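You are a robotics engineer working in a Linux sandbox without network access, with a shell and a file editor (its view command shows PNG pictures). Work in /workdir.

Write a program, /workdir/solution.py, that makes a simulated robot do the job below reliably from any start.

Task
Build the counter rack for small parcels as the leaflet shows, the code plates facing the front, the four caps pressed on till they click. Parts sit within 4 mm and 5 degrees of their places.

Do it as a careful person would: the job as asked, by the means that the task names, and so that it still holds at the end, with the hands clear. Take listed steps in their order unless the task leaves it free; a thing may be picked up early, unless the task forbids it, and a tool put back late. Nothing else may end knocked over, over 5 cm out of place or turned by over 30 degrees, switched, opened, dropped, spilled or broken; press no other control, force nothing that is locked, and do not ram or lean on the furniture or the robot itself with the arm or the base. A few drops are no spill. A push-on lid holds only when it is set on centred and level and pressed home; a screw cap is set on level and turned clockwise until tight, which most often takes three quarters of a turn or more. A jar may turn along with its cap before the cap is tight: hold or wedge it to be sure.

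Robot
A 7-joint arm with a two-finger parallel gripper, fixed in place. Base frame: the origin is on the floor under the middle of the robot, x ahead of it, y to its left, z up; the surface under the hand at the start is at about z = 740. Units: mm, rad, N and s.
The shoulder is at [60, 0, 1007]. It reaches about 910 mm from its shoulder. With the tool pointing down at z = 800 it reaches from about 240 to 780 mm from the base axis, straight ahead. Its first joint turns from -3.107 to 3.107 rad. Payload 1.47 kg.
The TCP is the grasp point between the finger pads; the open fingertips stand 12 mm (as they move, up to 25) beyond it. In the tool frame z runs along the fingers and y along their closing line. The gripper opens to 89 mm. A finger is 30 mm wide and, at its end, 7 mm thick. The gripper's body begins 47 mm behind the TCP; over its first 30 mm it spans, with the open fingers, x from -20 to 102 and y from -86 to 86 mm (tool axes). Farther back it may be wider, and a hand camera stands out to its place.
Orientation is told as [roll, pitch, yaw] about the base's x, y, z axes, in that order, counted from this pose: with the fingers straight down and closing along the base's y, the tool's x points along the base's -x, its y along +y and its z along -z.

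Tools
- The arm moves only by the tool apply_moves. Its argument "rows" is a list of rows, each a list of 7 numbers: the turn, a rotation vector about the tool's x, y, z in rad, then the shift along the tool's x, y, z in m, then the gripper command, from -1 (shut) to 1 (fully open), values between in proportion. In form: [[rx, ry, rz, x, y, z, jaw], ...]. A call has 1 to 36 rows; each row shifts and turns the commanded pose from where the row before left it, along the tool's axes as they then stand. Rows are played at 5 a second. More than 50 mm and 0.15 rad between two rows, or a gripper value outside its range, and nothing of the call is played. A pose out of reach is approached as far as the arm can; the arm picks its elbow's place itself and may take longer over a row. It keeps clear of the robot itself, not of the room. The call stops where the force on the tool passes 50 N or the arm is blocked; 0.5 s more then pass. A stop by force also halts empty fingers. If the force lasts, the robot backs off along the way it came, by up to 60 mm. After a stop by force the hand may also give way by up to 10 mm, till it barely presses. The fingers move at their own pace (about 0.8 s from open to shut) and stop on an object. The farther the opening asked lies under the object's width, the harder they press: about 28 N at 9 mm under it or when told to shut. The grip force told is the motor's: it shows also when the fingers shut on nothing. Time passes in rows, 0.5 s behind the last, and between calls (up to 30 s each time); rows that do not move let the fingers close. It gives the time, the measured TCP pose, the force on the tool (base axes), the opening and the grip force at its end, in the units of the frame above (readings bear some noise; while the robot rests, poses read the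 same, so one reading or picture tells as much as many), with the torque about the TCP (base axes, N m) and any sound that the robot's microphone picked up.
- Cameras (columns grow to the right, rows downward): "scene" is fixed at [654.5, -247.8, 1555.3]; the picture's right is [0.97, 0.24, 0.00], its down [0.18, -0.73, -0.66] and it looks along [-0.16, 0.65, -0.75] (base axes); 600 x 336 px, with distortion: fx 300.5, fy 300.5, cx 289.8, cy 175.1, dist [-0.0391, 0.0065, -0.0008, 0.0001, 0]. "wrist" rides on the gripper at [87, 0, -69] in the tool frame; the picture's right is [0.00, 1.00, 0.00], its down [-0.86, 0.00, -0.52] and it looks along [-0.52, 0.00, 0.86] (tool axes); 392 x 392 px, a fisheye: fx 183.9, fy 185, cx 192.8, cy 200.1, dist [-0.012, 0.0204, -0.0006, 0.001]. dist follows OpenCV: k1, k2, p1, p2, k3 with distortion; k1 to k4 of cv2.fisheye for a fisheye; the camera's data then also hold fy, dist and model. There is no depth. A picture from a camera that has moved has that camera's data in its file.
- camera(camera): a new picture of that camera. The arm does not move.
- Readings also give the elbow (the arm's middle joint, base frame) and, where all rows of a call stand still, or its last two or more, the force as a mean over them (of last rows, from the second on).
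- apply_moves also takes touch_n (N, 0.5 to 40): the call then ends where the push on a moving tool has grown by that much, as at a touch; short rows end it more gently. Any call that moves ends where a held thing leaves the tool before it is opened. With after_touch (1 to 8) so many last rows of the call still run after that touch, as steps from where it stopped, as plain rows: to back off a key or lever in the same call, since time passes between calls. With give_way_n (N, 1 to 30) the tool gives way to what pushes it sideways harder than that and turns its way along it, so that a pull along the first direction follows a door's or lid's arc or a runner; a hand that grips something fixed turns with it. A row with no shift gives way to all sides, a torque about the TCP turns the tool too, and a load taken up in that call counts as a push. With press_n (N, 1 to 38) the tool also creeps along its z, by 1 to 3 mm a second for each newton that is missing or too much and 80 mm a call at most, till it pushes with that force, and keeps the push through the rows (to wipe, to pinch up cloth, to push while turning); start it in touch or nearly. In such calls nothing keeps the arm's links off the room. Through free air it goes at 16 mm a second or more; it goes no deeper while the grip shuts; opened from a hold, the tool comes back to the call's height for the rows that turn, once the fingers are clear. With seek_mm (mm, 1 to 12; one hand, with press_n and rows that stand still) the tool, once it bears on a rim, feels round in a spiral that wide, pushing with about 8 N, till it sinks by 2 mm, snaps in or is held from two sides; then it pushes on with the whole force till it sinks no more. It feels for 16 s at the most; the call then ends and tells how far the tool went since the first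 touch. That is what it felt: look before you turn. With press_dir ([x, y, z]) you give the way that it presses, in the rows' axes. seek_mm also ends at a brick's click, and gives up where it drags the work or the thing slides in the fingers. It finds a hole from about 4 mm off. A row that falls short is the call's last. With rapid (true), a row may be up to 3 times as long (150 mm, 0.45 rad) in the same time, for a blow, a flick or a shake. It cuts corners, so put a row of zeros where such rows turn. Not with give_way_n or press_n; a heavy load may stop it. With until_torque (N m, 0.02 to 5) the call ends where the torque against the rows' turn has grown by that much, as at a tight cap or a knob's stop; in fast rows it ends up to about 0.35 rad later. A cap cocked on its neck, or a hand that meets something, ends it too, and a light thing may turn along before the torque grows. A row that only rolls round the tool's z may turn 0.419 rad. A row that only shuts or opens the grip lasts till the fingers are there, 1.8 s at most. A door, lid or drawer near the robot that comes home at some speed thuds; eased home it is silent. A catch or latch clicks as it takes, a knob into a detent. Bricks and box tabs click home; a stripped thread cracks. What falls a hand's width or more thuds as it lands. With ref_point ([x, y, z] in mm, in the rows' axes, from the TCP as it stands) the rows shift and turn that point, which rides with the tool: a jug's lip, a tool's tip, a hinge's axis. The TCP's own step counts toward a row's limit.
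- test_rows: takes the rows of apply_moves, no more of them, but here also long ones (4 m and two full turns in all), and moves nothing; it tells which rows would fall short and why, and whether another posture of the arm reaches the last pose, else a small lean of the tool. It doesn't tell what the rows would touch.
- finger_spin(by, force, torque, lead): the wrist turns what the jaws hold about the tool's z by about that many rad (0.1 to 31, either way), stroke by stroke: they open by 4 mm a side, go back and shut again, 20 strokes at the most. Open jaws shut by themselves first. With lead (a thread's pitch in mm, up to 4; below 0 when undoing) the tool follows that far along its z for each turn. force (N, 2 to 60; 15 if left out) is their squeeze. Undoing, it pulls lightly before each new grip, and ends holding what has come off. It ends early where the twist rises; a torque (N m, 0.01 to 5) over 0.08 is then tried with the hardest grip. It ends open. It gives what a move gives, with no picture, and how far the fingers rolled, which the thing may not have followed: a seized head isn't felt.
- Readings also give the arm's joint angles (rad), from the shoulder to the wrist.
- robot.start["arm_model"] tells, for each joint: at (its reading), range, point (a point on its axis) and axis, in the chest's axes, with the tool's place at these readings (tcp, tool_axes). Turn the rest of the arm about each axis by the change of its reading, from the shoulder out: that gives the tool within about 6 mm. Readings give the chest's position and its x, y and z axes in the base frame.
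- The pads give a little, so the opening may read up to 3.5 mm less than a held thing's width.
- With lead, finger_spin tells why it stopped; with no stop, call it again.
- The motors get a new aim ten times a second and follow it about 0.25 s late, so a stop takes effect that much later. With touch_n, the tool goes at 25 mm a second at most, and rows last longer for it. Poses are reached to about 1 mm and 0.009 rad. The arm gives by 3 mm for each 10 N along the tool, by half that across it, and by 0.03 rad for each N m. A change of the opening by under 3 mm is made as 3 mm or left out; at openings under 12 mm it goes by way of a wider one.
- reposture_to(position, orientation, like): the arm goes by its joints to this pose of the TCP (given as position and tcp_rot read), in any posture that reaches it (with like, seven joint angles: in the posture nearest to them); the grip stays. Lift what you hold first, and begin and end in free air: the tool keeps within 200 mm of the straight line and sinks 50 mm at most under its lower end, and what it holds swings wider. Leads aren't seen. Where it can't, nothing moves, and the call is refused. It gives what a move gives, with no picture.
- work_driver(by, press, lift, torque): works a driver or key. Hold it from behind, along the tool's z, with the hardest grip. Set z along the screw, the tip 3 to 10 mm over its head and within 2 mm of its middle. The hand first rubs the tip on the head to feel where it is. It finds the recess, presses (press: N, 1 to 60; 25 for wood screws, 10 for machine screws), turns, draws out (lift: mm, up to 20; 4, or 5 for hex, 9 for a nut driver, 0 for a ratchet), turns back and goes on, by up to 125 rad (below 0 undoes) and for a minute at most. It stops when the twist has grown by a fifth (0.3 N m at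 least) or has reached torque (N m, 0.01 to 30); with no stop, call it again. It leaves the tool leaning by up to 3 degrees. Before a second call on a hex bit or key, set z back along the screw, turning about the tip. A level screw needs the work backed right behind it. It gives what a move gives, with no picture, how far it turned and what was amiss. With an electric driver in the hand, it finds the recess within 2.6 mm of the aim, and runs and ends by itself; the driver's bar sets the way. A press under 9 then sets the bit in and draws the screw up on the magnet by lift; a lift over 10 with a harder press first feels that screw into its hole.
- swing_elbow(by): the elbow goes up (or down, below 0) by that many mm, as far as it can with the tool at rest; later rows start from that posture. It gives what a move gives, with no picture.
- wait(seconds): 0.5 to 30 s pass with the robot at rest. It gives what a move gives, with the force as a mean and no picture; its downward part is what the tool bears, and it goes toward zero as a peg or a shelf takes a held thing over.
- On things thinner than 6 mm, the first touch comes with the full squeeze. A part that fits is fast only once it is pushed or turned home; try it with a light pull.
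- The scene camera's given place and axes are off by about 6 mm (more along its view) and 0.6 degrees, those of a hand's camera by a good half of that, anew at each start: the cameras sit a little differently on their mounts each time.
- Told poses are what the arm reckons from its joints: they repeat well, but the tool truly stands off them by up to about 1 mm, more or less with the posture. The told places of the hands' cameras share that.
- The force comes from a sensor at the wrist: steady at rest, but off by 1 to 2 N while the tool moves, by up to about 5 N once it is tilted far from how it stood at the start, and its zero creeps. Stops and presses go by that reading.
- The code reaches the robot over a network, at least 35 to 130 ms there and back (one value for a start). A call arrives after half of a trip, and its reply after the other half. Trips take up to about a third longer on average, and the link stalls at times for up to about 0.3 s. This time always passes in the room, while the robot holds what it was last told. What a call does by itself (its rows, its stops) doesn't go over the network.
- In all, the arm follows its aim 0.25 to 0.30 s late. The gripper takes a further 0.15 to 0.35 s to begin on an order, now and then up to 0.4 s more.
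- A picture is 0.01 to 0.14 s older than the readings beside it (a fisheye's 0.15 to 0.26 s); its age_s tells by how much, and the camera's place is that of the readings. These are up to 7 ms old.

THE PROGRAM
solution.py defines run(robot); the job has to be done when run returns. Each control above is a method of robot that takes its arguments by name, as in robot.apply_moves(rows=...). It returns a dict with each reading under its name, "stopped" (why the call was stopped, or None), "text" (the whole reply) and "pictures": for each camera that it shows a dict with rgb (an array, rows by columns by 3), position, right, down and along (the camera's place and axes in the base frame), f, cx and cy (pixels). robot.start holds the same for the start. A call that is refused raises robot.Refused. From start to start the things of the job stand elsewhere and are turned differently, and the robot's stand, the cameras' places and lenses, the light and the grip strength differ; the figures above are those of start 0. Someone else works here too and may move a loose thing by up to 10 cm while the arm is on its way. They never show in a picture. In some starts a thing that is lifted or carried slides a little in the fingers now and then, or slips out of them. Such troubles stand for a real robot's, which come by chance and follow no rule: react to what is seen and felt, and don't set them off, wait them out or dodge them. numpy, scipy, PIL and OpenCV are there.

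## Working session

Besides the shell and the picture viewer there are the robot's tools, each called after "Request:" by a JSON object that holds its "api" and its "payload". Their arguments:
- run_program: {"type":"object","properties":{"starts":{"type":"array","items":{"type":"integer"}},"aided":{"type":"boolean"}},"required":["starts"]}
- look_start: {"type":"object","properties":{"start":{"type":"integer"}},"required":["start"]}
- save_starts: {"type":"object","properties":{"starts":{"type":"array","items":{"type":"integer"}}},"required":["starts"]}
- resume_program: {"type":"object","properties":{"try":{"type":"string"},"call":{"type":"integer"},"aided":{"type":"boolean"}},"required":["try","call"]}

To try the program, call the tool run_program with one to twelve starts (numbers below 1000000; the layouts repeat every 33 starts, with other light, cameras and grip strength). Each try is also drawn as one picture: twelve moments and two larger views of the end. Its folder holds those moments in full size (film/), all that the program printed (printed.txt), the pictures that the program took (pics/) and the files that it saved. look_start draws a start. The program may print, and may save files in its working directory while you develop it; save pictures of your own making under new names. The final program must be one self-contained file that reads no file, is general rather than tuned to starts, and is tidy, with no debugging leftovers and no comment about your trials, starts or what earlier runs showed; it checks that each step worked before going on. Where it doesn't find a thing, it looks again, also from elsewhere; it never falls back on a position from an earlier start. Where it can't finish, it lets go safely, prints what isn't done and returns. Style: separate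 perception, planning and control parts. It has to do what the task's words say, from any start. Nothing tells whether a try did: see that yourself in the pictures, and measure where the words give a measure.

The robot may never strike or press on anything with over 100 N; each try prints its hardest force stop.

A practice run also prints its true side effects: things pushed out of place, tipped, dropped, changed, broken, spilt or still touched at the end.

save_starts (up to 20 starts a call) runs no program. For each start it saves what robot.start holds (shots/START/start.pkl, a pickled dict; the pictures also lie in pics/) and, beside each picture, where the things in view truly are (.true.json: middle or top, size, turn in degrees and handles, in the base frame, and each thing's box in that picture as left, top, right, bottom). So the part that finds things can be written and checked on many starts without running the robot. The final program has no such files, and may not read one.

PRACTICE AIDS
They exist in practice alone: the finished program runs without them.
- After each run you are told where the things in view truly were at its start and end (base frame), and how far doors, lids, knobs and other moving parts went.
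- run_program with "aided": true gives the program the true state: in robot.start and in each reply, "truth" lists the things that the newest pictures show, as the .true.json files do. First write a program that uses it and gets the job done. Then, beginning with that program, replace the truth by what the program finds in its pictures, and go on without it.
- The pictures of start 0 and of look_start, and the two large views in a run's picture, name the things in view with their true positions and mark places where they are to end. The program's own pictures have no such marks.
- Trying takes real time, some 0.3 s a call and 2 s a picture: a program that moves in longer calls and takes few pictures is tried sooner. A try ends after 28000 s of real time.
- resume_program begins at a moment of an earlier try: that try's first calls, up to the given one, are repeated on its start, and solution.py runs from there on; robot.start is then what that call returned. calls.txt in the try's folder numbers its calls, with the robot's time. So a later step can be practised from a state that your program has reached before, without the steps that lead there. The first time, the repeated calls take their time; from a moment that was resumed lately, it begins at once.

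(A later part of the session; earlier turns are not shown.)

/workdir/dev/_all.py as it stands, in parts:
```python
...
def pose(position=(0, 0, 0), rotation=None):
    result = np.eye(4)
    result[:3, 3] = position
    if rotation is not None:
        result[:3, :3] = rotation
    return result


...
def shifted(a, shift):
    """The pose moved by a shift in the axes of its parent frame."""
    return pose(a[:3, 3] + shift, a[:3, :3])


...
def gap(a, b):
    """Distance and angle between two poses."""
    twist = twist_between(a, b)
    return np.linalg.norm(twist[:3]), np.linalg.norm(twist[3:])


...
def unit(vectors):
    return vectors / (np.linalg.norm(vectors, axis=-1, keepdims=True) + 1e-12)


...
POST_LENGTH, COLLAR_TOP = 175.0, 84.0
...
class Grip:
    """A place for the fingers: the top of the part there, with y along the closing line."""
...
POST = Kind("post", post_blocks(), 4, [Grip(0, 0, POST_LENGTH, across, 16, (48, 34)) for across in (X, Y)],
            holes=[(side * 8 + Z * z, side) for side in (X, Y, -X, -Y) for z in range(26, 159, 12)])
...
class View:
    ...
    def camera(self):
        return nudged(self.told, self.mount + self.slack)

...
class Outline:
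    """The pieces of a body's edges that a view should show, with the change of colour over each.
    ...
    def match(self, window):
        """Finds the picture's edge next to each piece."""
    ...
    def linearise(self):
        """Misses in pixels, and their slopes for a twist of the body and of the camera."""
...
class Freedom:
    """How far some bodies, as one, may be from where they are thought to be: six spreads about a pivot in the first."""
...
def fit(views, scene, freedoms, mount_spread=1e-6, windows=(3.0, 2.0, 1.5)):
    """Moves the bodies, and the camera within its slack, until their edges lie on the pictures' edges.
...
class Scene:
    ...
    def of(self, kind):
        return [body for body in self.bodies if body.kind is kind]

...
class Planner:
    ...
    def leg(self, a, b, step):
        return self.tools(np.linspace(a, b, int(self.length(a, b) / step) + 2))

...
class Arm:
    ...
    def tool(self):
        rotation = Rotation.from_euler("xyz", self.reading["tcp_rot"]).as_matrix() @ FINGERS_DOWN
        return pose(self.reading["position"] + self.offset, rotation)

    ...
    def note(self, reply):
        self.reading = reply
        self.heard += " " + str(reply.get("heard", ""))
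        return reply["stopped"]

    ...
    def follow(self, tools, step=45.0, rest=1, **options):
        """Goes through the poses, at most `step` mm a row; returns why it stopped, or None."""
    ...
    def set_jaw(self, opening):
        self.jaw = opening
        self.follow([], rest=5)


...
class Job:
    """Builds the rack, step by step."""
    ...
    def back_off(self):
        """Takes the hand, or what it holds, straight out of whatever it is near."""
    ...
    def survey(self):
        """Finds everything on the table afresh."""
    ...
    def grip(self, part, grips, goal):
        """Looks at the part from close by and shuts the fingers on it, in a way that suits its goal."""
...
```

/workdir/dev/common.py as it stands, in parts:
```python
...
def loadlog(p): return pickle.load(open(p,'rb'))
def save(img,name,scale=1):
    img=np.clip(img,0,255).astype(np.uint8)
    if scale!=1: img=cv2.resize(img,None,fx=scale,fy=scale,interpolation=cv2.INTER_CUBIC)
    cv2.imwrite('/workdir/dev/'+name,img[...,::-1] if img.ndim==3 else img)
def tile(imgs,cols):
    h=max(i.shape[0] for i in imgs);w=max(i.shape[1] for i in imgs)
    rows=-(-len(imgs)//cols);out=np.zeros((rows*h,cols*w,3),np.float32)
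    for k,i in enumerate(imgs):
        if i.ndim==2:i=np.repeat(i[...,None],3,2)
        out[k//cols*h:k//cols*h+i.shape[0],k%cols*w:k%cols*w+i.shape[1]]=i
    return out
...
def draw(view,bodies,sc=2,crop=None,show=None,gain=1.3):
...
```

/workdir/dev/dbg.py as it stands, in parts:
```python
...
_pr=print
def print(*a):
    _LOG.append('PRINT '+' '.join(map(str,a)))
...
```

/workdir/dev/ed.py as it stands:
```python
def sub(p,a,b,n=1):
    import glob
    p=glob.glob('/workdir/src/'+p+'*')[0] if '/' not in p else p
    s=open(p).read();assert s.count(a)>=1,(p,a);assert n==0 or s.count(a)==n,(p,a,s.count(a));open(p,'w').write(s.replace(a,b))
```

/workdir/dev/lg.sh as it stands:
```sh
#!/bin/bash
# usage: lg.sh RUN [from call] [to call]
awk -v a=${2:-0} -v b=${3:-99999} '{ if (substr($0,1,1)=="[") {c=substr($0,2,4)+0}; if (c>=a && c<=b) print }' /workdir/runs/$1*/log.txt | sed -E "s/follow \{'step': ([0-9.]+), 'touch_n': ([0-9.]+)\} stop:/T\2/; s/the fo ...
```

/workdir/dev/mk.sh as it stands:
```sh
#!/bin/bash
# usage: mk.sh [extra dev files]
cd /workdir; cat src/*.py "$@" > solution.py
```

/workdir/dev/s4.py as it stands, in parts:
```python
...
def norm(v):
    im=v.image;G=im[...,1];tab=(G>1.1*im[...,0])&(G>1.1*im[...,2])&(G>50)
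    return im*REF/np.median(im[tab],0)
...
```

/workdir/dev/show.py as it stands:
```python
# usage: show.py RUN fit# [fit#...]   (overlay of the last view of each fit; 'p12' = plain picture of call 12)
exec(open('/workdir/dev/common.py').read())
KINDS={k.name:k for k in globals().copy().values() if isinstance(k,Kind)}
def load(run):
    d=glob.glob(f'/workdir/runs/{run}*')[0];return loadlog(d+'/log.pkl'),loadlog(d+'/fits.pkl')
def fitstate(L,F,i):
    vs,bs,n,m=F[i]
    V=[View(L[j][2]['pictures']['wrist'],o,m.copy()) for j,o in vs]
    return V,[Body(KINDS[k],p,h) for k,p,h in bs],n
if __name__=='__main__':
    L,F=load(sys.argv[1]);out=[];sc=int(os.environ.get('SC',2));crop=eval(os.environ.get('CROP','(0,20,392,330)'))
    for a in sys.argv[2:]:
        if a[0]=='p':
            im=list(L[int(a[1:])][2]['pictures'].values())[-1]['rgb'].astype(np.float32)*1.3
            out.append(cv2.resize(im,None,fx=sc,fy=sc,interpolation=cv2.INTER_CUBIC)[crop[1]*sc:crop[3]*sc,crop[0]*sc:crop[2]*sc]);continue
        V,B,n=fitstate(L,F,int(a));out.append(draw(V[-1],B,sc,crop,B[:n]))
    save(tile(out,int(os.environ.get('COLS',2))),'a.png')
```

```bash
cd /workdir; cat > dev/q.py <<'E'
exec(open('/workdir/dev/common.py').read())
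for s,i in (('019_start1',267),('019_start2',184),('019_start2',196),('019_start2',208),('019_start9',237)):
    L=loadlog(f'/workdir/runs/{s}/log.pkl')
    j=max(k for k in range(i) if L[k][0]=='apply_moves')
    for k in (j,i):
        r=L[k][2];print(s,k,len(L[k][1]['rows']),r['position'],r['tcp_rot'],r['joint angles'],r['force'])
    print('   ',[l for l in r['text'].split('\n') if ':' not in l[:22] or l.startswith(('row','stopped'))][-3:])
print(L[0][2]['arm_model']['range'])
E
python dev/q.py; W=170 dev/lg.sh 019_start2 150 185 | grep -v "T5 None" | cut -c1-130 | tail -22;  W=170 dev/lg.sh 019_start10 36 60| cut -c1-130; W=170 dev/lg.sh 019_start4 39 42| cut -c1-130;  W=170 dev/lg.sh 019_start3 298 301| cut -c1-130
```

```text
019_start1 266 5 [483.7, 447.8, 906.1] [-0.007, 0.178, -2.54] [0.473, 0.452, 0.41, 1.707, -0.278, 0.857, 0.393] [-0.8, 0.3, -0.1]
019_start1 267 5 [475.1, 440.8, 955.5] [-0.007, 0.178, -2.54] [0.456, 0.365, 0.433, 1.686, -0.229, 0.956, 0.363] [-0.6, 0.3, -0.1]
    ["joints allow a turn about the tool's z of: [2.793, -3.84]"]
019_start2 183 5 [602.1, 358.3, 882.7] [-0.009, 0.01, 2.358] [0.272, 0.744, 0.471, 1.293, -0.351, 1.173, 1.553] [0.4, -0.2, 0.1]
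019_start2 184 4 [599.7, 358.2, 906.3] [0.003, 0.014, 2.36] [0.284, 0.726, 0.473, 1.25, -0.339, 1.243, 1.546] [0.4, -0.1, 0.0]
    ["joints allow a turn about the tool's z of: [1.745, -4.887]"]
019_start2 194 9 [-57.5, 550.1, 1017.0] [0.002, 0.541, -3.0] [1.389, 0.522, 0.843, 1.412, -0.85, 1.663, 2.121] [0.5, -0.3, -0.2]
019_start2 196 33 [681.0, 328.9, 883.3] [-0.005, 0.009, 2.354] [0.286, 1.044, 0.515, 0.768, -0.454, 1.405, 1.428] [-1.2, -1.7, 4.4]
    ["joints allow a turn about the tool's z of: [1.745, -4.538]", 'stopped in row 33: the force on the tool passed its limit at 54 N (the readings are from after the stop); the commanded pose is now the measured one']
019_start2 206 8 [430.7, -239.4, 1065.0] [-0.007, 0.538, 0.904] [-0.684, -0.033, 0.372, 1.85, -0.492, 1.525, 1.997] [-0.6, -0.9, 1.2]
019_start2 208 33 [652.0, 404.1, 848.9] [-0.016, 0.175, 2.332] [0.436, 1.131, 0.585, 0.737, -0.712, 1.377, 1.667] [-12.9, -11.1, 16.2]
    ["joints allow a turn about the tool's z of: [1.396, -4.712]"]
019_start9 235 9 [217.0, 538.4, 1017.2] [-0.002, 0.541, 2.789] [-0.995, -0.511, 2.274, 1.48, -0.157, 1.382, 1.723] [-0.5, -1.0, -1.5]
019_start9 237 9 [-45.3, 549.1, 1017.6] [-0.002, 0.539, -3.018] [-1.105, -0.374, 3.061, 1.471, -0.494, 1.466, 1.93] [-0.6, 0.1, -0.8]
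    ["out of reach, approached as far as the arm can: row 7 (row 7: the arm would meet the robot's body; short by 10.0 mm and 0.017 rad)", "joints allow a turn about the tool's z of: [0.0, -4.887]"]
[[-3.05433, 3.05433], [-2.02458, 2.05949], [-3.05433, 3.05433], [-0.05236, 3.15905], [-3.05433, 3.05433], [-1.65806, 3.10669], [-3.05433, 3.05433]]
[161 269] fit#46 post* 0.57 (0.2 0 -0.7 | 0 0.2 0);
[163 274] T3 row 10(1.5 0.5 -7.0 | -0.2 0.1 0) F [ 0.4 -0.1 0.2] w 15.9 
[163 274] LOWER post True height 0.1 z in base 16.1 q [ 0.6 -0.2] 
[166 278] fit#47 post 0.55 (-0.8 -0.2 0 | -0.1 -0.2 0); base 0.67 (0 -0.1 -0.1 | 0 0 0);
[166 278] SEATED post (0.7 0.4 0.2 | 0.1 0.2 0)
[168 283] fit#48 rear beam 0.92 (0.1 -0.2 0.1 | 0 0 -0.1);
[172 289] TOOK rear beam tilt 0 depth 8.5 open 34 w 11.8 F [ 0.3 -0.1 -0.7] q [0.5 1.4]
[173 289] TRUE lift rear beam d(tool) [ 0.2 -0.1 0.4] tilt 0 foot 758.0
[175 293] fit#49 base 0.63 (0.6 -0.2 -0.7 | 0 0 0);
[175 293] fit#50 post 0.19 (0 0 0 | 0 0 0); post 0.48 (-0.3 0.3 -0.1 | -0.1 0.2 0);
[175 293] TRUE align rear beam d(tool) [-0.5 -0.1 0.3] tilt 0 foot 942.0
[176 293] fit#51 rear beam* 0.61 (-0.2 -0.1 -0.8 | 0 -0.1 0.2);
[178 296] fit#52 base 0.67 (0.1 -0.1 -0.1 | 0 0 0);
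[178 296] fit#53 post 0.19 (0 0 0 | 0 0 0); post 0.47 (-0.2 -0.1 0 | 0 0 0);
[178 296] TRUE align rear beam d(tool) [-0.1 0.2 1.4] tilt 0 foot 934.0
[179 296] fit#54 rear beam* 0.61 (0 0 0 | 0 -0.1 0.2);
[181 304] T3 row 26(1.1 -0.6 -9.2 | 0.1 -0.4 0.1) F [0.3 0. 0.6] w 11.8 
[182 306] T12 left (0.6 -0.9 -9.4 | 0.6 0.1 0) F [-0.2 -0.9 10.8] w 11.8 
[182 306] LOWER rear beam True height 2.4 z in base 102.4 q [0.5 1.6] 
[184 310] follow {'step': 15} stop: left (-1.4 1.6 9.8 | -0.7 0.2 -0.1) F [ 0.4 -0.1 0. ] w 33.7 
[184 310] TROUBLE the arm was stopped: fell short
PRINT rear beam: the arm was stopped: fell short
[ 36 98] T3 row 6:he force on the tool left (-0.6 0.2 -6.9 | 0 0 -0.2) F [ 0.2 -0.5 1. ] w 4.0 
[ 36 98] LOWER green code plate True height -0.1 z in base 15.9 q [ 1.3 -1. ] 
[ 39 101] fit#5 green code plate 0.70 (0 0.3 0 | 0 0 -0.1); base 0.63 (0 -0.1 0 | 0 0 0);
[ 39 101] SEATED green code plate (0 0.4 -0.1 | 0 0 -0.1)
[ 41 106] fit#6 divider 0.42 (1.0 0.2 0 | 0 0.5 -0.1);
[ 41 106] TROUBLE the divider is not where it was seen
PRINT divider: the divider is not where it was seen
[ 52 123] TROUBLE the stand was not found
PRINT divider: the stand was not found
[ 39 97] fit#5 green code plate 0.83 (0 0 0 | -0.1 0 0.3); base 0.76 (0 -0.1 -0.2 | 0 0 0);
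[ 39 97] SEATED green code plate (0 0.1 0.2 | 0 0 0.2)
[ 41 102] fit#6 divider 0.43 (-0.5 0.7 0 | 0 -0.2 -0.3);
[ 41 102] TROUBLE the divider is not where it was seen
PRINT divider: the divider is not where it was seen
[298 537] fit#89 divider 0.84 (-0.5 0.1 0.1 | 0 -0.1 0); base 0.68 (-0.1 0 -0.1 | 0 0 0);
[298 537] SEATED divider (-0.7 -0.2 0.8 | 0 -0.1 -0.2)
[300 542] fit#90 divider 0.22 (8.3 -0.2 0 | 0 0 3.6);
[300 542] TROUBLE the divider is not where it was seen
PRINT divider: the divider is not where it was seen
```

```bash
cd /workdir; cat > dev/q.py <<'E'
exec(open('/workdir/dev/show.py').read().split("if __name__")[0])
out=[]
for run,i,crop in (('019_start10',6,(60,60,330,350)),('019_start4',6,(60,60,330,350)),('019_start3',90,(60,60,330,350)),('019_start2',50,(10,10,382,350))):
    L,F=load(run);V,B,n=fitstate(L,F,i);out.append(draw(V[-1],B,2,crop,B[:n]))
save(tile(out,4),'a.png')
E
python dev/q.py; grep -n "SURVEY\|fit#.* base" runs/019_start2/log.txt | cut -c1-90 | sed -n '1,4p;24,32p'
```

```text
2:[ 21    68] SURVEY base 559,314,762 -45/0; leaflet 689,537,872 -45/0; tray 729,121,747 -
7:[ 30    88]   fit#1 base 0.75 (-0.2 0.6 0.6 | 0.0 -0.0 0.0);
10:[ 33    90]   fit#3 base 0.76 (0.2 -0.1 0.3 | -0.0 -0.1 -0.0);
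16:[ 40    99]   fit#5 green code plate 0.69 (0.1 0.2 0.1 | -0.0 -0.0 0.1); base 0.73 (-0.
109:[160   269]   fit#45 base 0.72 (0.0 0.1 0.4 | 0.0 0.0 -0.0);
114:[166   278]   fit#47 post 0.55 (-0.8 -0.2 0.0 | -0.1 -0.2 -0.0); base 0.67 (0.0 -0.1 -
120:[175   293]   fit#49 base 0.63 (0.6 -0.2 -0.7 | 0.0 0.0 0.0);
124:[178   296]   fit#52 base 0.67 (0.1 -0.1 -0.1 | 0.0 0.0 0.0);
135:[195   326] SURVEY base 559,314,761 -45/0; leaflet 689,536,872 -45/0; tray 729,121,747
140:[207   365] SURVEY base 560,313,761 -46/0; leaflet 689,538,873 -45/0; tray 729,122,747
```

View /workdir/dev/a.png

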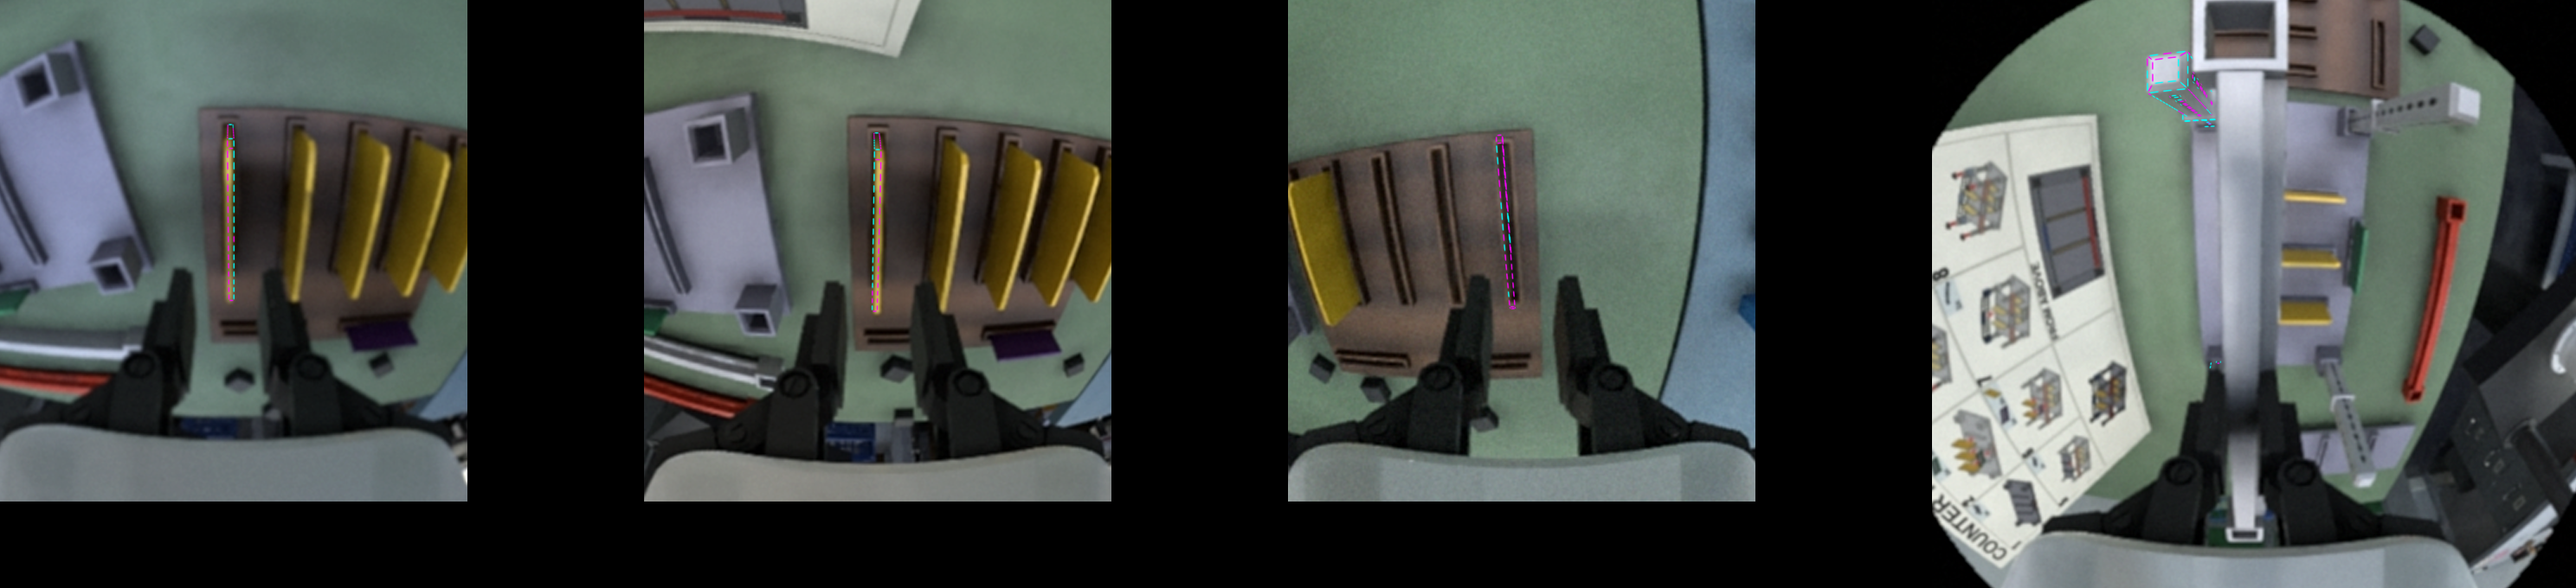

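```bash
cd /workdir; cat > dev/q.py <<'E'
import sys;sys.path.insert(0,'/workdir/dev')
from ed import sub
sub('70',"""            stopped = self.note(self.robot.apply_moves(rows=rows, **options))
            distance, angle = gap(leg[-1], self.tool)
            if stopped or distance > 6 or angle > 0.04:
                self.aim = self.tool
                return stopped or "fell short"
""","""            stopped = self.note(self.robot.apply_moves(rows=rows, **options))
            if stopped or "out of reach" in self.reading["text"]:
                self.aim = self.tool
                return stopped or "out of reach"
""")
E
python dev/q.py
cat > dev/x1.py <<'E'

def _exp(s):
    s.survey();arm=s.arm;rng=np.random.default_rng(0);ev=[]
    def truth(p,mid):
        r=_G['rec'].camera(camera='wrist');T=[t for t in r['truth'] if t['name']=='rack post']
        t=min(T,key=lambda t:np.linalg.norm(t['centre']-mid));return np.array(t['centre'])-mid,t['tilt']
    posts=s.scene.of(POST);posts.sort(key=lambda p:np.linalg.norm(p.pose[:2,3]));k=0
    for cyc in range(26):
        p=posts[k];home=p.pose.copy();depth=(48,20)[cyc%2];h=(18,50,18,110)[cyc//2%4]
        grips=[Grip(0,0,POST_LENGTH,a,16,(depth,)) for a in (X,Y)]
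        try:
            s.grip(p,grips,home);home=p.pose.copy();t0=arm.aim.copy();p0=arm.tool[:3,3];m0=p.middle-arm.offset;line=[]
            for name,zs,st in (('up',[h],25),('rest',[h]*10,25),('jig',[h+20,h,h+20,h],10)):
                stop=arm.follow([shifted(t0,Z*z) for z in zs],step=st)
                d,tilt=truth(p,m0+arm.tool[:3,3]-p0)
                line.append(f"{name} {d.round().astype(int)} t{tilt} w{arm.opening:.0f}"+(' STOP'+stop[11:18] if stop else '') if np.abs(d).max()>2.5 or stop else '.')
                if arm.opening<8: break
            if any(x!='.' for x in line): _pr(cyc,'depth',depth,'h',h,'t',round(arm.reading['clock']),*line)
            if arm.opening>8: arm.follow([shifted(t0,-Z*3)],step=5,touch_n=4)
            arm.set_jaw(38);arm.follow([shifted(t0,Z*90)],step=25)
            d,tilt=truth(p,m0)
            if np.abs(d).max()>8: _pr('post away',d,tilt);s.scene.bodies.remove(p);k+=1
            if k>3:break
        except Trouble as e:
            _pr('trouble',e);s.back_off();k+=1
            if k>3:break
    _pr('cycles',cyc+1)
Job.run=_exp
E
dev/mk.sh dev/dbg.py dev/x1.py; python -c "import solution"
```

```text
(no output)
```

Request:
{"api": "run_program", "payload": {"starts": [3,8,9], "aided": true}}

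```text
start 3: the program ran to its end; ended at 622 s after 410 calls; force stops 0; side effects: none; picture: runs/020_start3/film.png
truly, at the start (base frame, mm): rack base middle [539.0, 288.0, 762.0], turned -46.0 degrees; rack post middle [378.0, 538.0, 833.0], turned -45.0 degrees; rack post middle [415.0, 501.0, 833.0], turned -45.0 degrees; rack post middle [339.0, 499.0, 833.0], turned -45.0 degrees; rack post middle [375.0, 462.0, 833.0], turned -45.0 degrees; front beam middle [373.0, 123.0, 753.0], turned -45.0 degrees; rear beam middle [381.0, 191.0, 753.0], turned 139.0 degrees; shelf panel middle [160.0, 382.0, 761.0], turned -33.0 degrees; wire back middle [270.0, 634.0, 766.0], turned -171.0 degrees; shelf divider middle [663.0, 171.0, 768.0], turned -45.0 degrees; shelf divider middle [692.0, 143.0, 768.0], turned -45.0 degrees; shelf divider middle [720.0, 115.0, 768.0], turned -45.0 degrees; shelf divider middle [748.0, 86.0, 768.0], turned -45.0 degrees; shelf divider middle [776.0, 58.0, 768.0], turned -45.0 degrees; code plate middle [602.0, 70.0, 763.0], turned -45.0 degrees; code plate middle [675.0, -4.0, 763.0], turned -45.0 degrees
truly, at the end (base frame, mm): rack base middle [539.0, 288.0, 762.0], turned -46.0 degrees; rack post middle [378.0, 538.0, 833.0], turned -45.0 degrees; rack post middle [415.0, 501.0, 833.0], turned -45.0 degrees; rack post middle [339.0, 499.0, 833.0], turned -45.0 degrees; rack post middle [376.0, 463.0, 833.0], turned -45.0 degrees; front beam middle [373.0, 123.0, 753.0], turned -45.0 degrees; rear beam middle [381.0, 191.0, 753.0], turned 139.0 degrees; shelf panel middle [160.0, 382.0, 761.0], turned -33.0 degrees; wire back middle [270.0, 634.0, 766.0], turned -171.0 degrees; shelf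 divider middle [663.0, 171.0, 768.0], turned -45.0 degrees; shelf divider middle [692.0, 143.0, 768.0], turned -45.0 degrees; shelf divider middle [720.0, 115.0, 768.0], turned -45.0 degrees; shelf divider middle [748.0, 86.0, 768.0], turned -45.0 degrees; shelf divider middle [776.0, 58.0, 768.0], turned -45.0 degrees; code plate middle [602.0, 70.0, 763.0], turned -45.0 degrees; code plate middle [675.0, -4.0, 763.0], turned -45.0 degrees
24 depth 48 h 18 t 598 up [ -1   0 -18] t0 w16 rest [ -1   0 -19] t0 w16 jig [ -1  -1 -18] t0 w16
cycles 26
seated 0 calls 411 cpu 39 troubles []

start 8: the program ran to its end; ended at 606 s after 398 calls; force stops 0; side effects: none; picture: runs/020_start8/film.png
truly, at the start (base frame, mm): rack base middle [549.0, 387.0, 762.0], turned -43.0 degrees; rack post middle [378.0, 609.0, 833.0], turned -45.0 degrees; rack post middle [415.0, 572.0, 833.0], turned -45.0 degrees; rack post middle [339.0, 569.0, 833.0], turned -45.0 degrees; rack post middle [375.0, 532.0, 833.0], turned -45.0 degrees; front beam middle [350.0, 221.0, 753.0], turned -35.0 degrees; rear beam middle [362.0, 338.0, 753.0], turned 142.0 degrees; shelf panel middle [214.0, 489.0, 764.0], turned 45.0 degrees; wire back middle [210.0, 641.0, 766.0], turned 34.0 degrees; shelf divider middle [663.0, 242.0, 768.0], turned -45.0 degrees; shelf divider middle [692.0, 214.0, 768.0], turned -45.0 degrees; shelf divider middle [720.0, 185.0, 768.0], turned -45.0 degrees; shelf divider middle [748.0, 157.0, 768.0], turned -45.0 degrees; shelf divider middle [776.0, 129.0, 768.0], turned -45.0 degrees; code plate middle [602.0, 141.0, 763.0], turned -45.0 degrees; code plate middle [675.0, 67.0, 763.0], turned -45.0 degrees
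truly, at the end (base frame, mm): rack base middle [549.0, 387.0, 762.0], turned -43.0 degrees; rack post middle [378.0, 609.0, 833.0], turned -45.0 degrees; rack post middle [415.0, 572.0, 833.0], turned -45.0 degrees; rack post middle [340.0, 569.0, 833.0], turned -46.0 degrees; rack post middle [384.0, 540.0, 834.0], turned -45.0 degrees; front beam middle [350.0, 221.0, 753.0], turned -35.0 degrees; rear beam middle [362.0, 338.0, 753.0], turned 142.0 degrees; shelf panel middle [214.0, 489.0, 764.0], turned 45.0 degrees; wire back middle [210.0, 641.0, 766.0], turned 34.0 degrees; shelf divider middle [663.0, 242.0, 768.0], turned -45.0 degrees; shelf divider middle [692.0, 214.0, 768.0], turned -45.0 degrees; shelf divider middle [720.0, 185.0, 768.0], turned -45.0 degrees; shelf divider middle [748.0, 157.0, 768.0], turned -45.0 degrees; shelf divider middle [776.0, 129.0, 768.0], turned -45.0 degrees; code plate middle [602.0, 141.0, 763.0], turned -45.0 degrees; code plate middle [675.0, 67.0, 763.0], turned -45.0 degrees
0 depth 48 h 18 t 85 . . jig [ -1   0 -17] t0 w16
16 depth 48 h 18 t 427 . . jig [ -1   0 -35] t4 w16
trouble the post is not where it was seen
cycles 26
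seated 0 calls 399 cpu 38 troubles ['the post is not where it was seen']

start 9: the program ran to its end; ended at 647 s after 410 calls; force stops 0; side effects: none; picture: runs/020_start9/film.png
truly, at the start (base frame, mm): rack base middle [501.0, 376.0, 762.0], turned -45.0 degrees; rack post middle [378.0, 609.0, 833.0], turned -45.0 degrees; rack post middle [415.0, 572.0, 833.0], turned -45.0 degrees; rack post middle [339.0, 569.0, 833.0], turned -45.0 degrees; rack post middle [375.0, 532.0, 833.0], turned -45.0 degrees; front beam middle [358.0, 199.0, 753.0], turned -62.0 degrees; rear beam middle [405.0, 280.0, 753.0], turned 135.0 degrees; shelf panel middle [214.0, 489.0, 764.0], turned 45.0 degrees; wire back middle [156.0, 605.0, 766.0], turned -131.0 degrees; shelf divider middle [663.0, 242.0, 768.0], turned -45.0 degrees; shelf divider middle [692.0, 214.0, 768.0], turned -45.0 degrees; shelf divider middle [720.0, 185.0, 768.0], turned -45.0 degrees; shelf divider middle [748.0, 157.0, 768.0], turned -45.0 degrees; shelf divider middle [776.0, 129.0, 768.0], turned -45.0 degrees; code plate middle [602.0, 141.0, 763.0], turned -45.0 degrees; code plate middle [675.0, 67.0, 763.0], turned -45.0 degrees
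truly, at the end (base frame, mm): rack base middle [501.0, 376.0, 762.0], turned -45.0 degrees; rack post middle [378.0, 609.0, 833.0], turned -45.0 degrees; rack post middle [415.0, 572.0, 833.0], turned -45.0 degrees; rack post middle [339.0, 569.0, 833.0], turned -45.0 degrees; rack post middle [375.0, 534.0, 833.0], turned -43.0 degrees; front beam middle [358.0, 199.0, 753.0], turned -62.0 degrees; rear beam middle [405.0, 280.0, 753.0], turned 135.0 degrees; shelf panel middle [214.0, 489.0, 764.0], turned 45.0 degrees; wire back middle [156.0, 605.0, 766.0], turned -131.0 degrees; shelf divider middle [663.0, 242.0, 768.0], turned -45.0 degrees; shelf divider middle [692.0, 214.0, 768.0], turned -45.0 degrees; shelf divider middle [720.0, 185.0, 768.0], turned -45.0 degrees; shelf divider middle [748.0, 157.0, 768.0], turned -45.0 degrees; shelf divider middle [776.0, 129.0, 768.0], turned -45.0 degrees; code plate middle [602.0, 141.0, 763.0], turned -45.0 degrees; code plate middle [675.0, 67.0, 763.0], turned -45.0 degrees
cycles 26
seated 0 calls 411 cpu 34 troubles []
```

```bash
cd /workdir; grep -h "TRUE.*\(panel\|back\|beam\)\|TOOK \(shelf\|wire\)" runs/019_start{1,3,4,5,9}/log.txt | grep -v beam | cut -c1-110; python - <<'E'
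exec(open('/workdir/dev/common.py').read())
for s,a,b in (('019_start4',218,223),('019_start3',247,252),('019_start9',205,210)):
    L=loadlog(f'/workdir/runs/{s}/log.pkl')
    for i in range(a,b):
        n,kw,r=L[i]
        if n=='apply_moves': print(s,i,len(kw['rows']),r['position'],r['force'],r['ft_torque'],r['grip_width'],r['finger_force'])
E
```

```text
[217   384] TOOK shelf panel tilt 0 depth 9 open 33 w 11.5 F [-0.7  0.1 -1.6] q [ 0.7 -0.7]
[218   384]   TRUE lift shelf panel d(tool) [-1.  -0.5 -0.1] tilt 0 foot 772.0
[220   390]   TRUE align shelf panel d(tool) [-0.4 -0.3  0.6] tilt 0 foot 942.0
[224   396]   TRUE align shelf panel d(tool) [-0.5  0.2  1. ] tilt 0 foot 871.0
[228   409] TOOK shelf panel tilt 0 depth 9 open 33 w 11.6 F [-0.3 -0.5 -1.7] q [0.9 0.3]
[229   409]   TRUE lift shelf panel d(tool) [-0.8 -0.4  0.1] tilt 6 foot 762.0
[248   453] TOOK shelf panel tilt 0 depth 9 open 33 w 11.6 F [-0.2 -0.4 -2.1] q [0.5 0.3]
[249   453]   TRUE lift shelf panel d(tool) [ 0.4 -0.7  0.6] tilt 6 foot 761.0
[251   458]   TRUE align shelf panel d(tool) [ 0.2 -0.4  1.1] tilt 0 foot 941.0
[255   464]   TRUE align shelf panel d(tool) [-0.4  0.2  6.4] tilt 1 foot 864.0
[220   396] TOOK shelf panel tilt 0 depth 9 open 33 w 11.1 F [-0.3 -0.1 -1.5] q [ 0.9 -0.6]
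[221   396]   TRUE lift shelf panel d(tool) [ 1.1 -0.2  1.2] tilt 0 foot 771.0
[241   444] TOOK shelf panel tilt 0 depth 9 open 33 w 11.7 F [-0.5  0.1 -1.3] q [ 0.4 -0.8]
[242   444]   TRUE lift shelf panel d(tool) [ 0.3 -0.1  0.9] tilt 0 foot 771.0
[244   450]   TRUE align shelf panel d(tool) [ 0.1 -0.4  1.3] tilt 0 foot 942.0
[248   456]   TRUE align shelf panel d(tool) [ 0.5 -1.   1.2] tilt 0 foot 872.0
[315   571] TOOK wire back tilt 0 depth 19 open 30 w 8.1 F [-0.1 -0.1 -0.4] q [0.4 0.6]
[316   571]   TRUE lift wire back d(tool) [-0.5 -1.3  0.4] tilt 0 foot 758.0
[318   576]   TRUE align wire back d(tool) [-1.5 -0.2  0.5] tilt 0 foot 943.0
[321   580]   TRUE align wire back d(tool) [-1.6 -0.6  1.1] tilt 0 foot 936.0
[207   363] TOOK shelf panel tilt 0 depth 9 open 33 w 11.0 F [ 0.2  0.  -1.1] q [ 0.7 -0.8]
[208   363]   TRUE lift shelf panel d(tool) [-0.4  0.5  0.4] tilt 0 foot 772.0
[210   369]   TRUE align shelf panel d(tool) [-0.8 -0.   0.6] tilt 0 foot 942.0
[214   376]   TRUE align shelf panel d(tool) [ 0.6 -0.5  0.9] tilt 0 foot 870.0
[207   363] TOOK shelf panel tilt 0 depth 9 open 33 w 11.6 F [-0.6  0.2 -1.6] q [ 2.3 -1.5]
[208   363]   TRUE lift shelf panel d(tool) [-0.5  0.1  0.6] tilt 0 foot 772.0
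[210   369]   TRUE align shelf panel d(tool) [-0.5  0.7  6.6] tilt 3 foot 930.0
[214   375]   TRUE align shelf panel d(tool) [ 0.5  0.2 -0.9] tilt 3 foot 867.0
019_start4 218 5 [169.8, 515.6, 789.7] [-0.3, -0.3, 0.3] [0.02, -0.05, 0.01] 34.5 0.0
019_start4 219 5 [169.8, 515.6, 789.8] [-0.5, 0.3, 0.4] [-0.04, -0.1, 0.01] 11.1 27.8
019_start4 220 3 [169.4, 515.5, 807.9] [-0.3, -0.1, -1.5] [0.04, -0.09, 0.0] 11.1 28.1
019_start4 222 22 [170.3, 515.4, 947.8] [0.0, -0.1, 0.5] [0.0, 0.0, 0.0] 0.0 20.2
019_start3 247 5 [218.5, 350.7, 785.5] [-0.1, -0.3, 0.0] [0.05, -0.05, -0.01] 11.6 27.7
019_start3 248 3 [218.5, 350.9, 803.2] [-0.2, -0.4, -2.1] [0.02, -0.06, -0.01] 11.6 27.5
019_start3 250 20 [545.3, 282.2, 977.4] [-0.4, -0.4, -1.9] [0.02, -0.09, 0.0] 11.2 27.8
019_start9 205 5 [239.2, 515.7, 790.5] [-0.1, 0.0, -0.1] [0.0, -0.03, 0.0] 33.7 0.0
019_start9 206 5 [238.9, 516.5, 790.7] [-0.3, 0.7, 0.1] [-0.02, -0.17, 0.03] 11.6 23.6
019_start9 207 3 [239.5, 515.9, 809.0] [-0.6, 0.2, -1.6] [0.03, -0.12, 0.0] 11.6 23.6
019_start9 209 22 [507.6, 370.7, 977.7] [-0.6, 0.2, -1.6] [-0.07, -0.14, 0.01] 11.6 23.8
```

```bash
cd /workdir; cat > dev/h1.py <<'E'
exec(open('/workdir/dev/show.py').read().split("if __name__")[0])
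def samples():
    for s in (1,2,3,4,5,8,9):
        d=f'/workdir/runs/019_start{s}';L,F=load(f'019_start{s}');H=loadlog(d+'/held.pkl')
        for vi,si,name,p,pivot,dd in H:
            f=[k for k,x in enumerate(F) if x[0][-1][0]==vi and x[1][0][2]]
            if not f: continue
            V,B,n=fitstate(L,F,f[0]);B[0].pose=p.copy()
            yield s,vi,V[-1],B,pivot,dd,L[si][2]['pictures']['scene']
def telling(view,scene,part,down):
    o=Outline(view,part,scene)
    if not len(o): return 0
    o.match(1.5);sl=np.abs(o.linearise()[1][:,:3]@(part.pose[:3,:3].T@down))
    w=o.weight*np.minimum(sl/0.5,1)**2
    return (w*o.strength*np.exp(-(o.offset/0.9)**2)).sum()/(w.sum()+0.1)
if __name__=='__main__':
  import collections
  R=collections.defaultdict(list)
  for s,vi,v,B,pivot,dd,sp in samples():
    part=B[0];p0=part.pose.copy();down=-v.tool[2,:3]*[1,0,1];down=unit(down)
    sc=[]
    for z in range(-12,13,2):
        part.pose=shifted(p0,down*z);fit([v],B,[Freedom([part],(0.5,0.3,0.5,0.003,0.005,0.003),pivot)],windows=(1.5,));sc.append(telling(v,B,part,down))
    R[part.kind.name].append(sc)
    if dd is not None and 3<np.linalg.norm(dd)<60: print(s,vi,part.kind.name,dd.round(),np.round(np.array(sc)*100).astype(int))
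  for k,sc in R.items():
    sc=np.array(sc);b=sc.argmax(1)*2-12
    print(k,len(sc),'mean',(sc.mean(0)*100).round().astype(int),'min0 %.2f'%sc[:,6].min(),'best',collections.Counter(b.tolist()).most_common(),'worst gain',np.sort(sc[:,8:].max(1)-sc[:,6])[-3:])
E
time python dev/h1.py
```

```text
3 255 shelf panel [-0.  0.  6.] [ 6  5 15 14 10  9 17 19 36 49 21 26 21]
9 210 shelf panel [-1.  1.  7.] [ 7  6 15 17  9 24 27 17 17 40 49 18 27]
green code plate 14 mean [ 0  2  2  1  2 15 40 29 14  2  6  4  4] min0 0.13 best [(0, 7), (2, 5), (-2, 2)] worst gain [-0.06 -0.03  0.01]
divider 59 mean [ 7  8  7 10 19 39 53 17  7  5  5 11  6] min0 0.07 best [(0, 39), (-2, 14), (-4, 5), (-6, 1)] worst gain [0.08 0.08 0.19]
post 54 mean [44 33 18 18 18 38 50 34 15 10 12 27 46] min0 0.25 best [(0, 32), (-2, 9), (12, 8), (-12, 2), (2, 1), (4, 1), (-10, 1)] worst gain [0.05 0.07 0.25]
rear beam 12 mean [ 8 13 17 15 18 56 66 41 21 12 16 15 13] min0 0.60 best [(0, 10), (-2, 2)] worst gain [-0.4  -0.4  -0.38]
front beam 10 mean [ 6  9 15 16 29 46 60 48 28 14 15 20 13] min0 0.46 best [(0, 9), (2, 1)] worst gain [-0.3  -0.29  0.08]
shelf panel 10 mean [10 13 13 15 11 56 64 44 22 23 18 20 16] min0 0.17 best [(0, 8), (6, 1), (8, 1)] worst gain [-0.2   0.22  0.32]
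purple code plate 8 mean [ 2  3  3  2  3 41 43 19 13  2  4  2 11] min0 0.13 best [(-2, 4), (0, 4)] worst gain [-0.17 -0.17  0.04]
wire back 2 mean [ 5  9 10 19 29 59 69 39 13  7  4 10  7] min0 0.63 best [(0, 2)] worst gain [-0.63 -0.48]
cap 8 mean [ 7 11 12  4 15 40 53 13  5  8  8  9  6] min0 0.13 best [(0, 5), (-2, 3)] worst gain [-0.48 -0.06 -0.05]
real	1m10.412s
user	1m46.299s
sys	0m1.631s
```

```bash
cd /workdir; cat > dev/q.py <<'E'
exec(open('/workdir/dev/show.py').read().split("if __name__")[0])
def crop(run,i,c,sc):
    L,F=load(run);im=L[i][2]['pictures']['wrist']['rgb'].astype(np.float32)*1.3
    return cv2.resize(im[c[1]:c[3],c[0]:c[2]],None,fx=sc,fy=sc,interpolation=cv2.INTER_CUBIC)
out=[crop('018_start4',109,(170,135,260,265),5),crop('018_start4',124,(100,135,210,280),4.5),crop('019_start4',41,(190,110,340,260),4.3)]
save(tile(out,3),'a.png')
L,F=load('019_start5');L8,_=load('019_start8')
out=[L[i][2]['pictures']['wrist']['rgb']*1.3 for i in (271,273,275)]+[L8[i][2]['pictures']['wrist']['rgb']*1.3 for i in (170,172,174)]
save(tile(out,3),'b.png',1.5)
E
python dev/q.py
```

```text
(no output)
```

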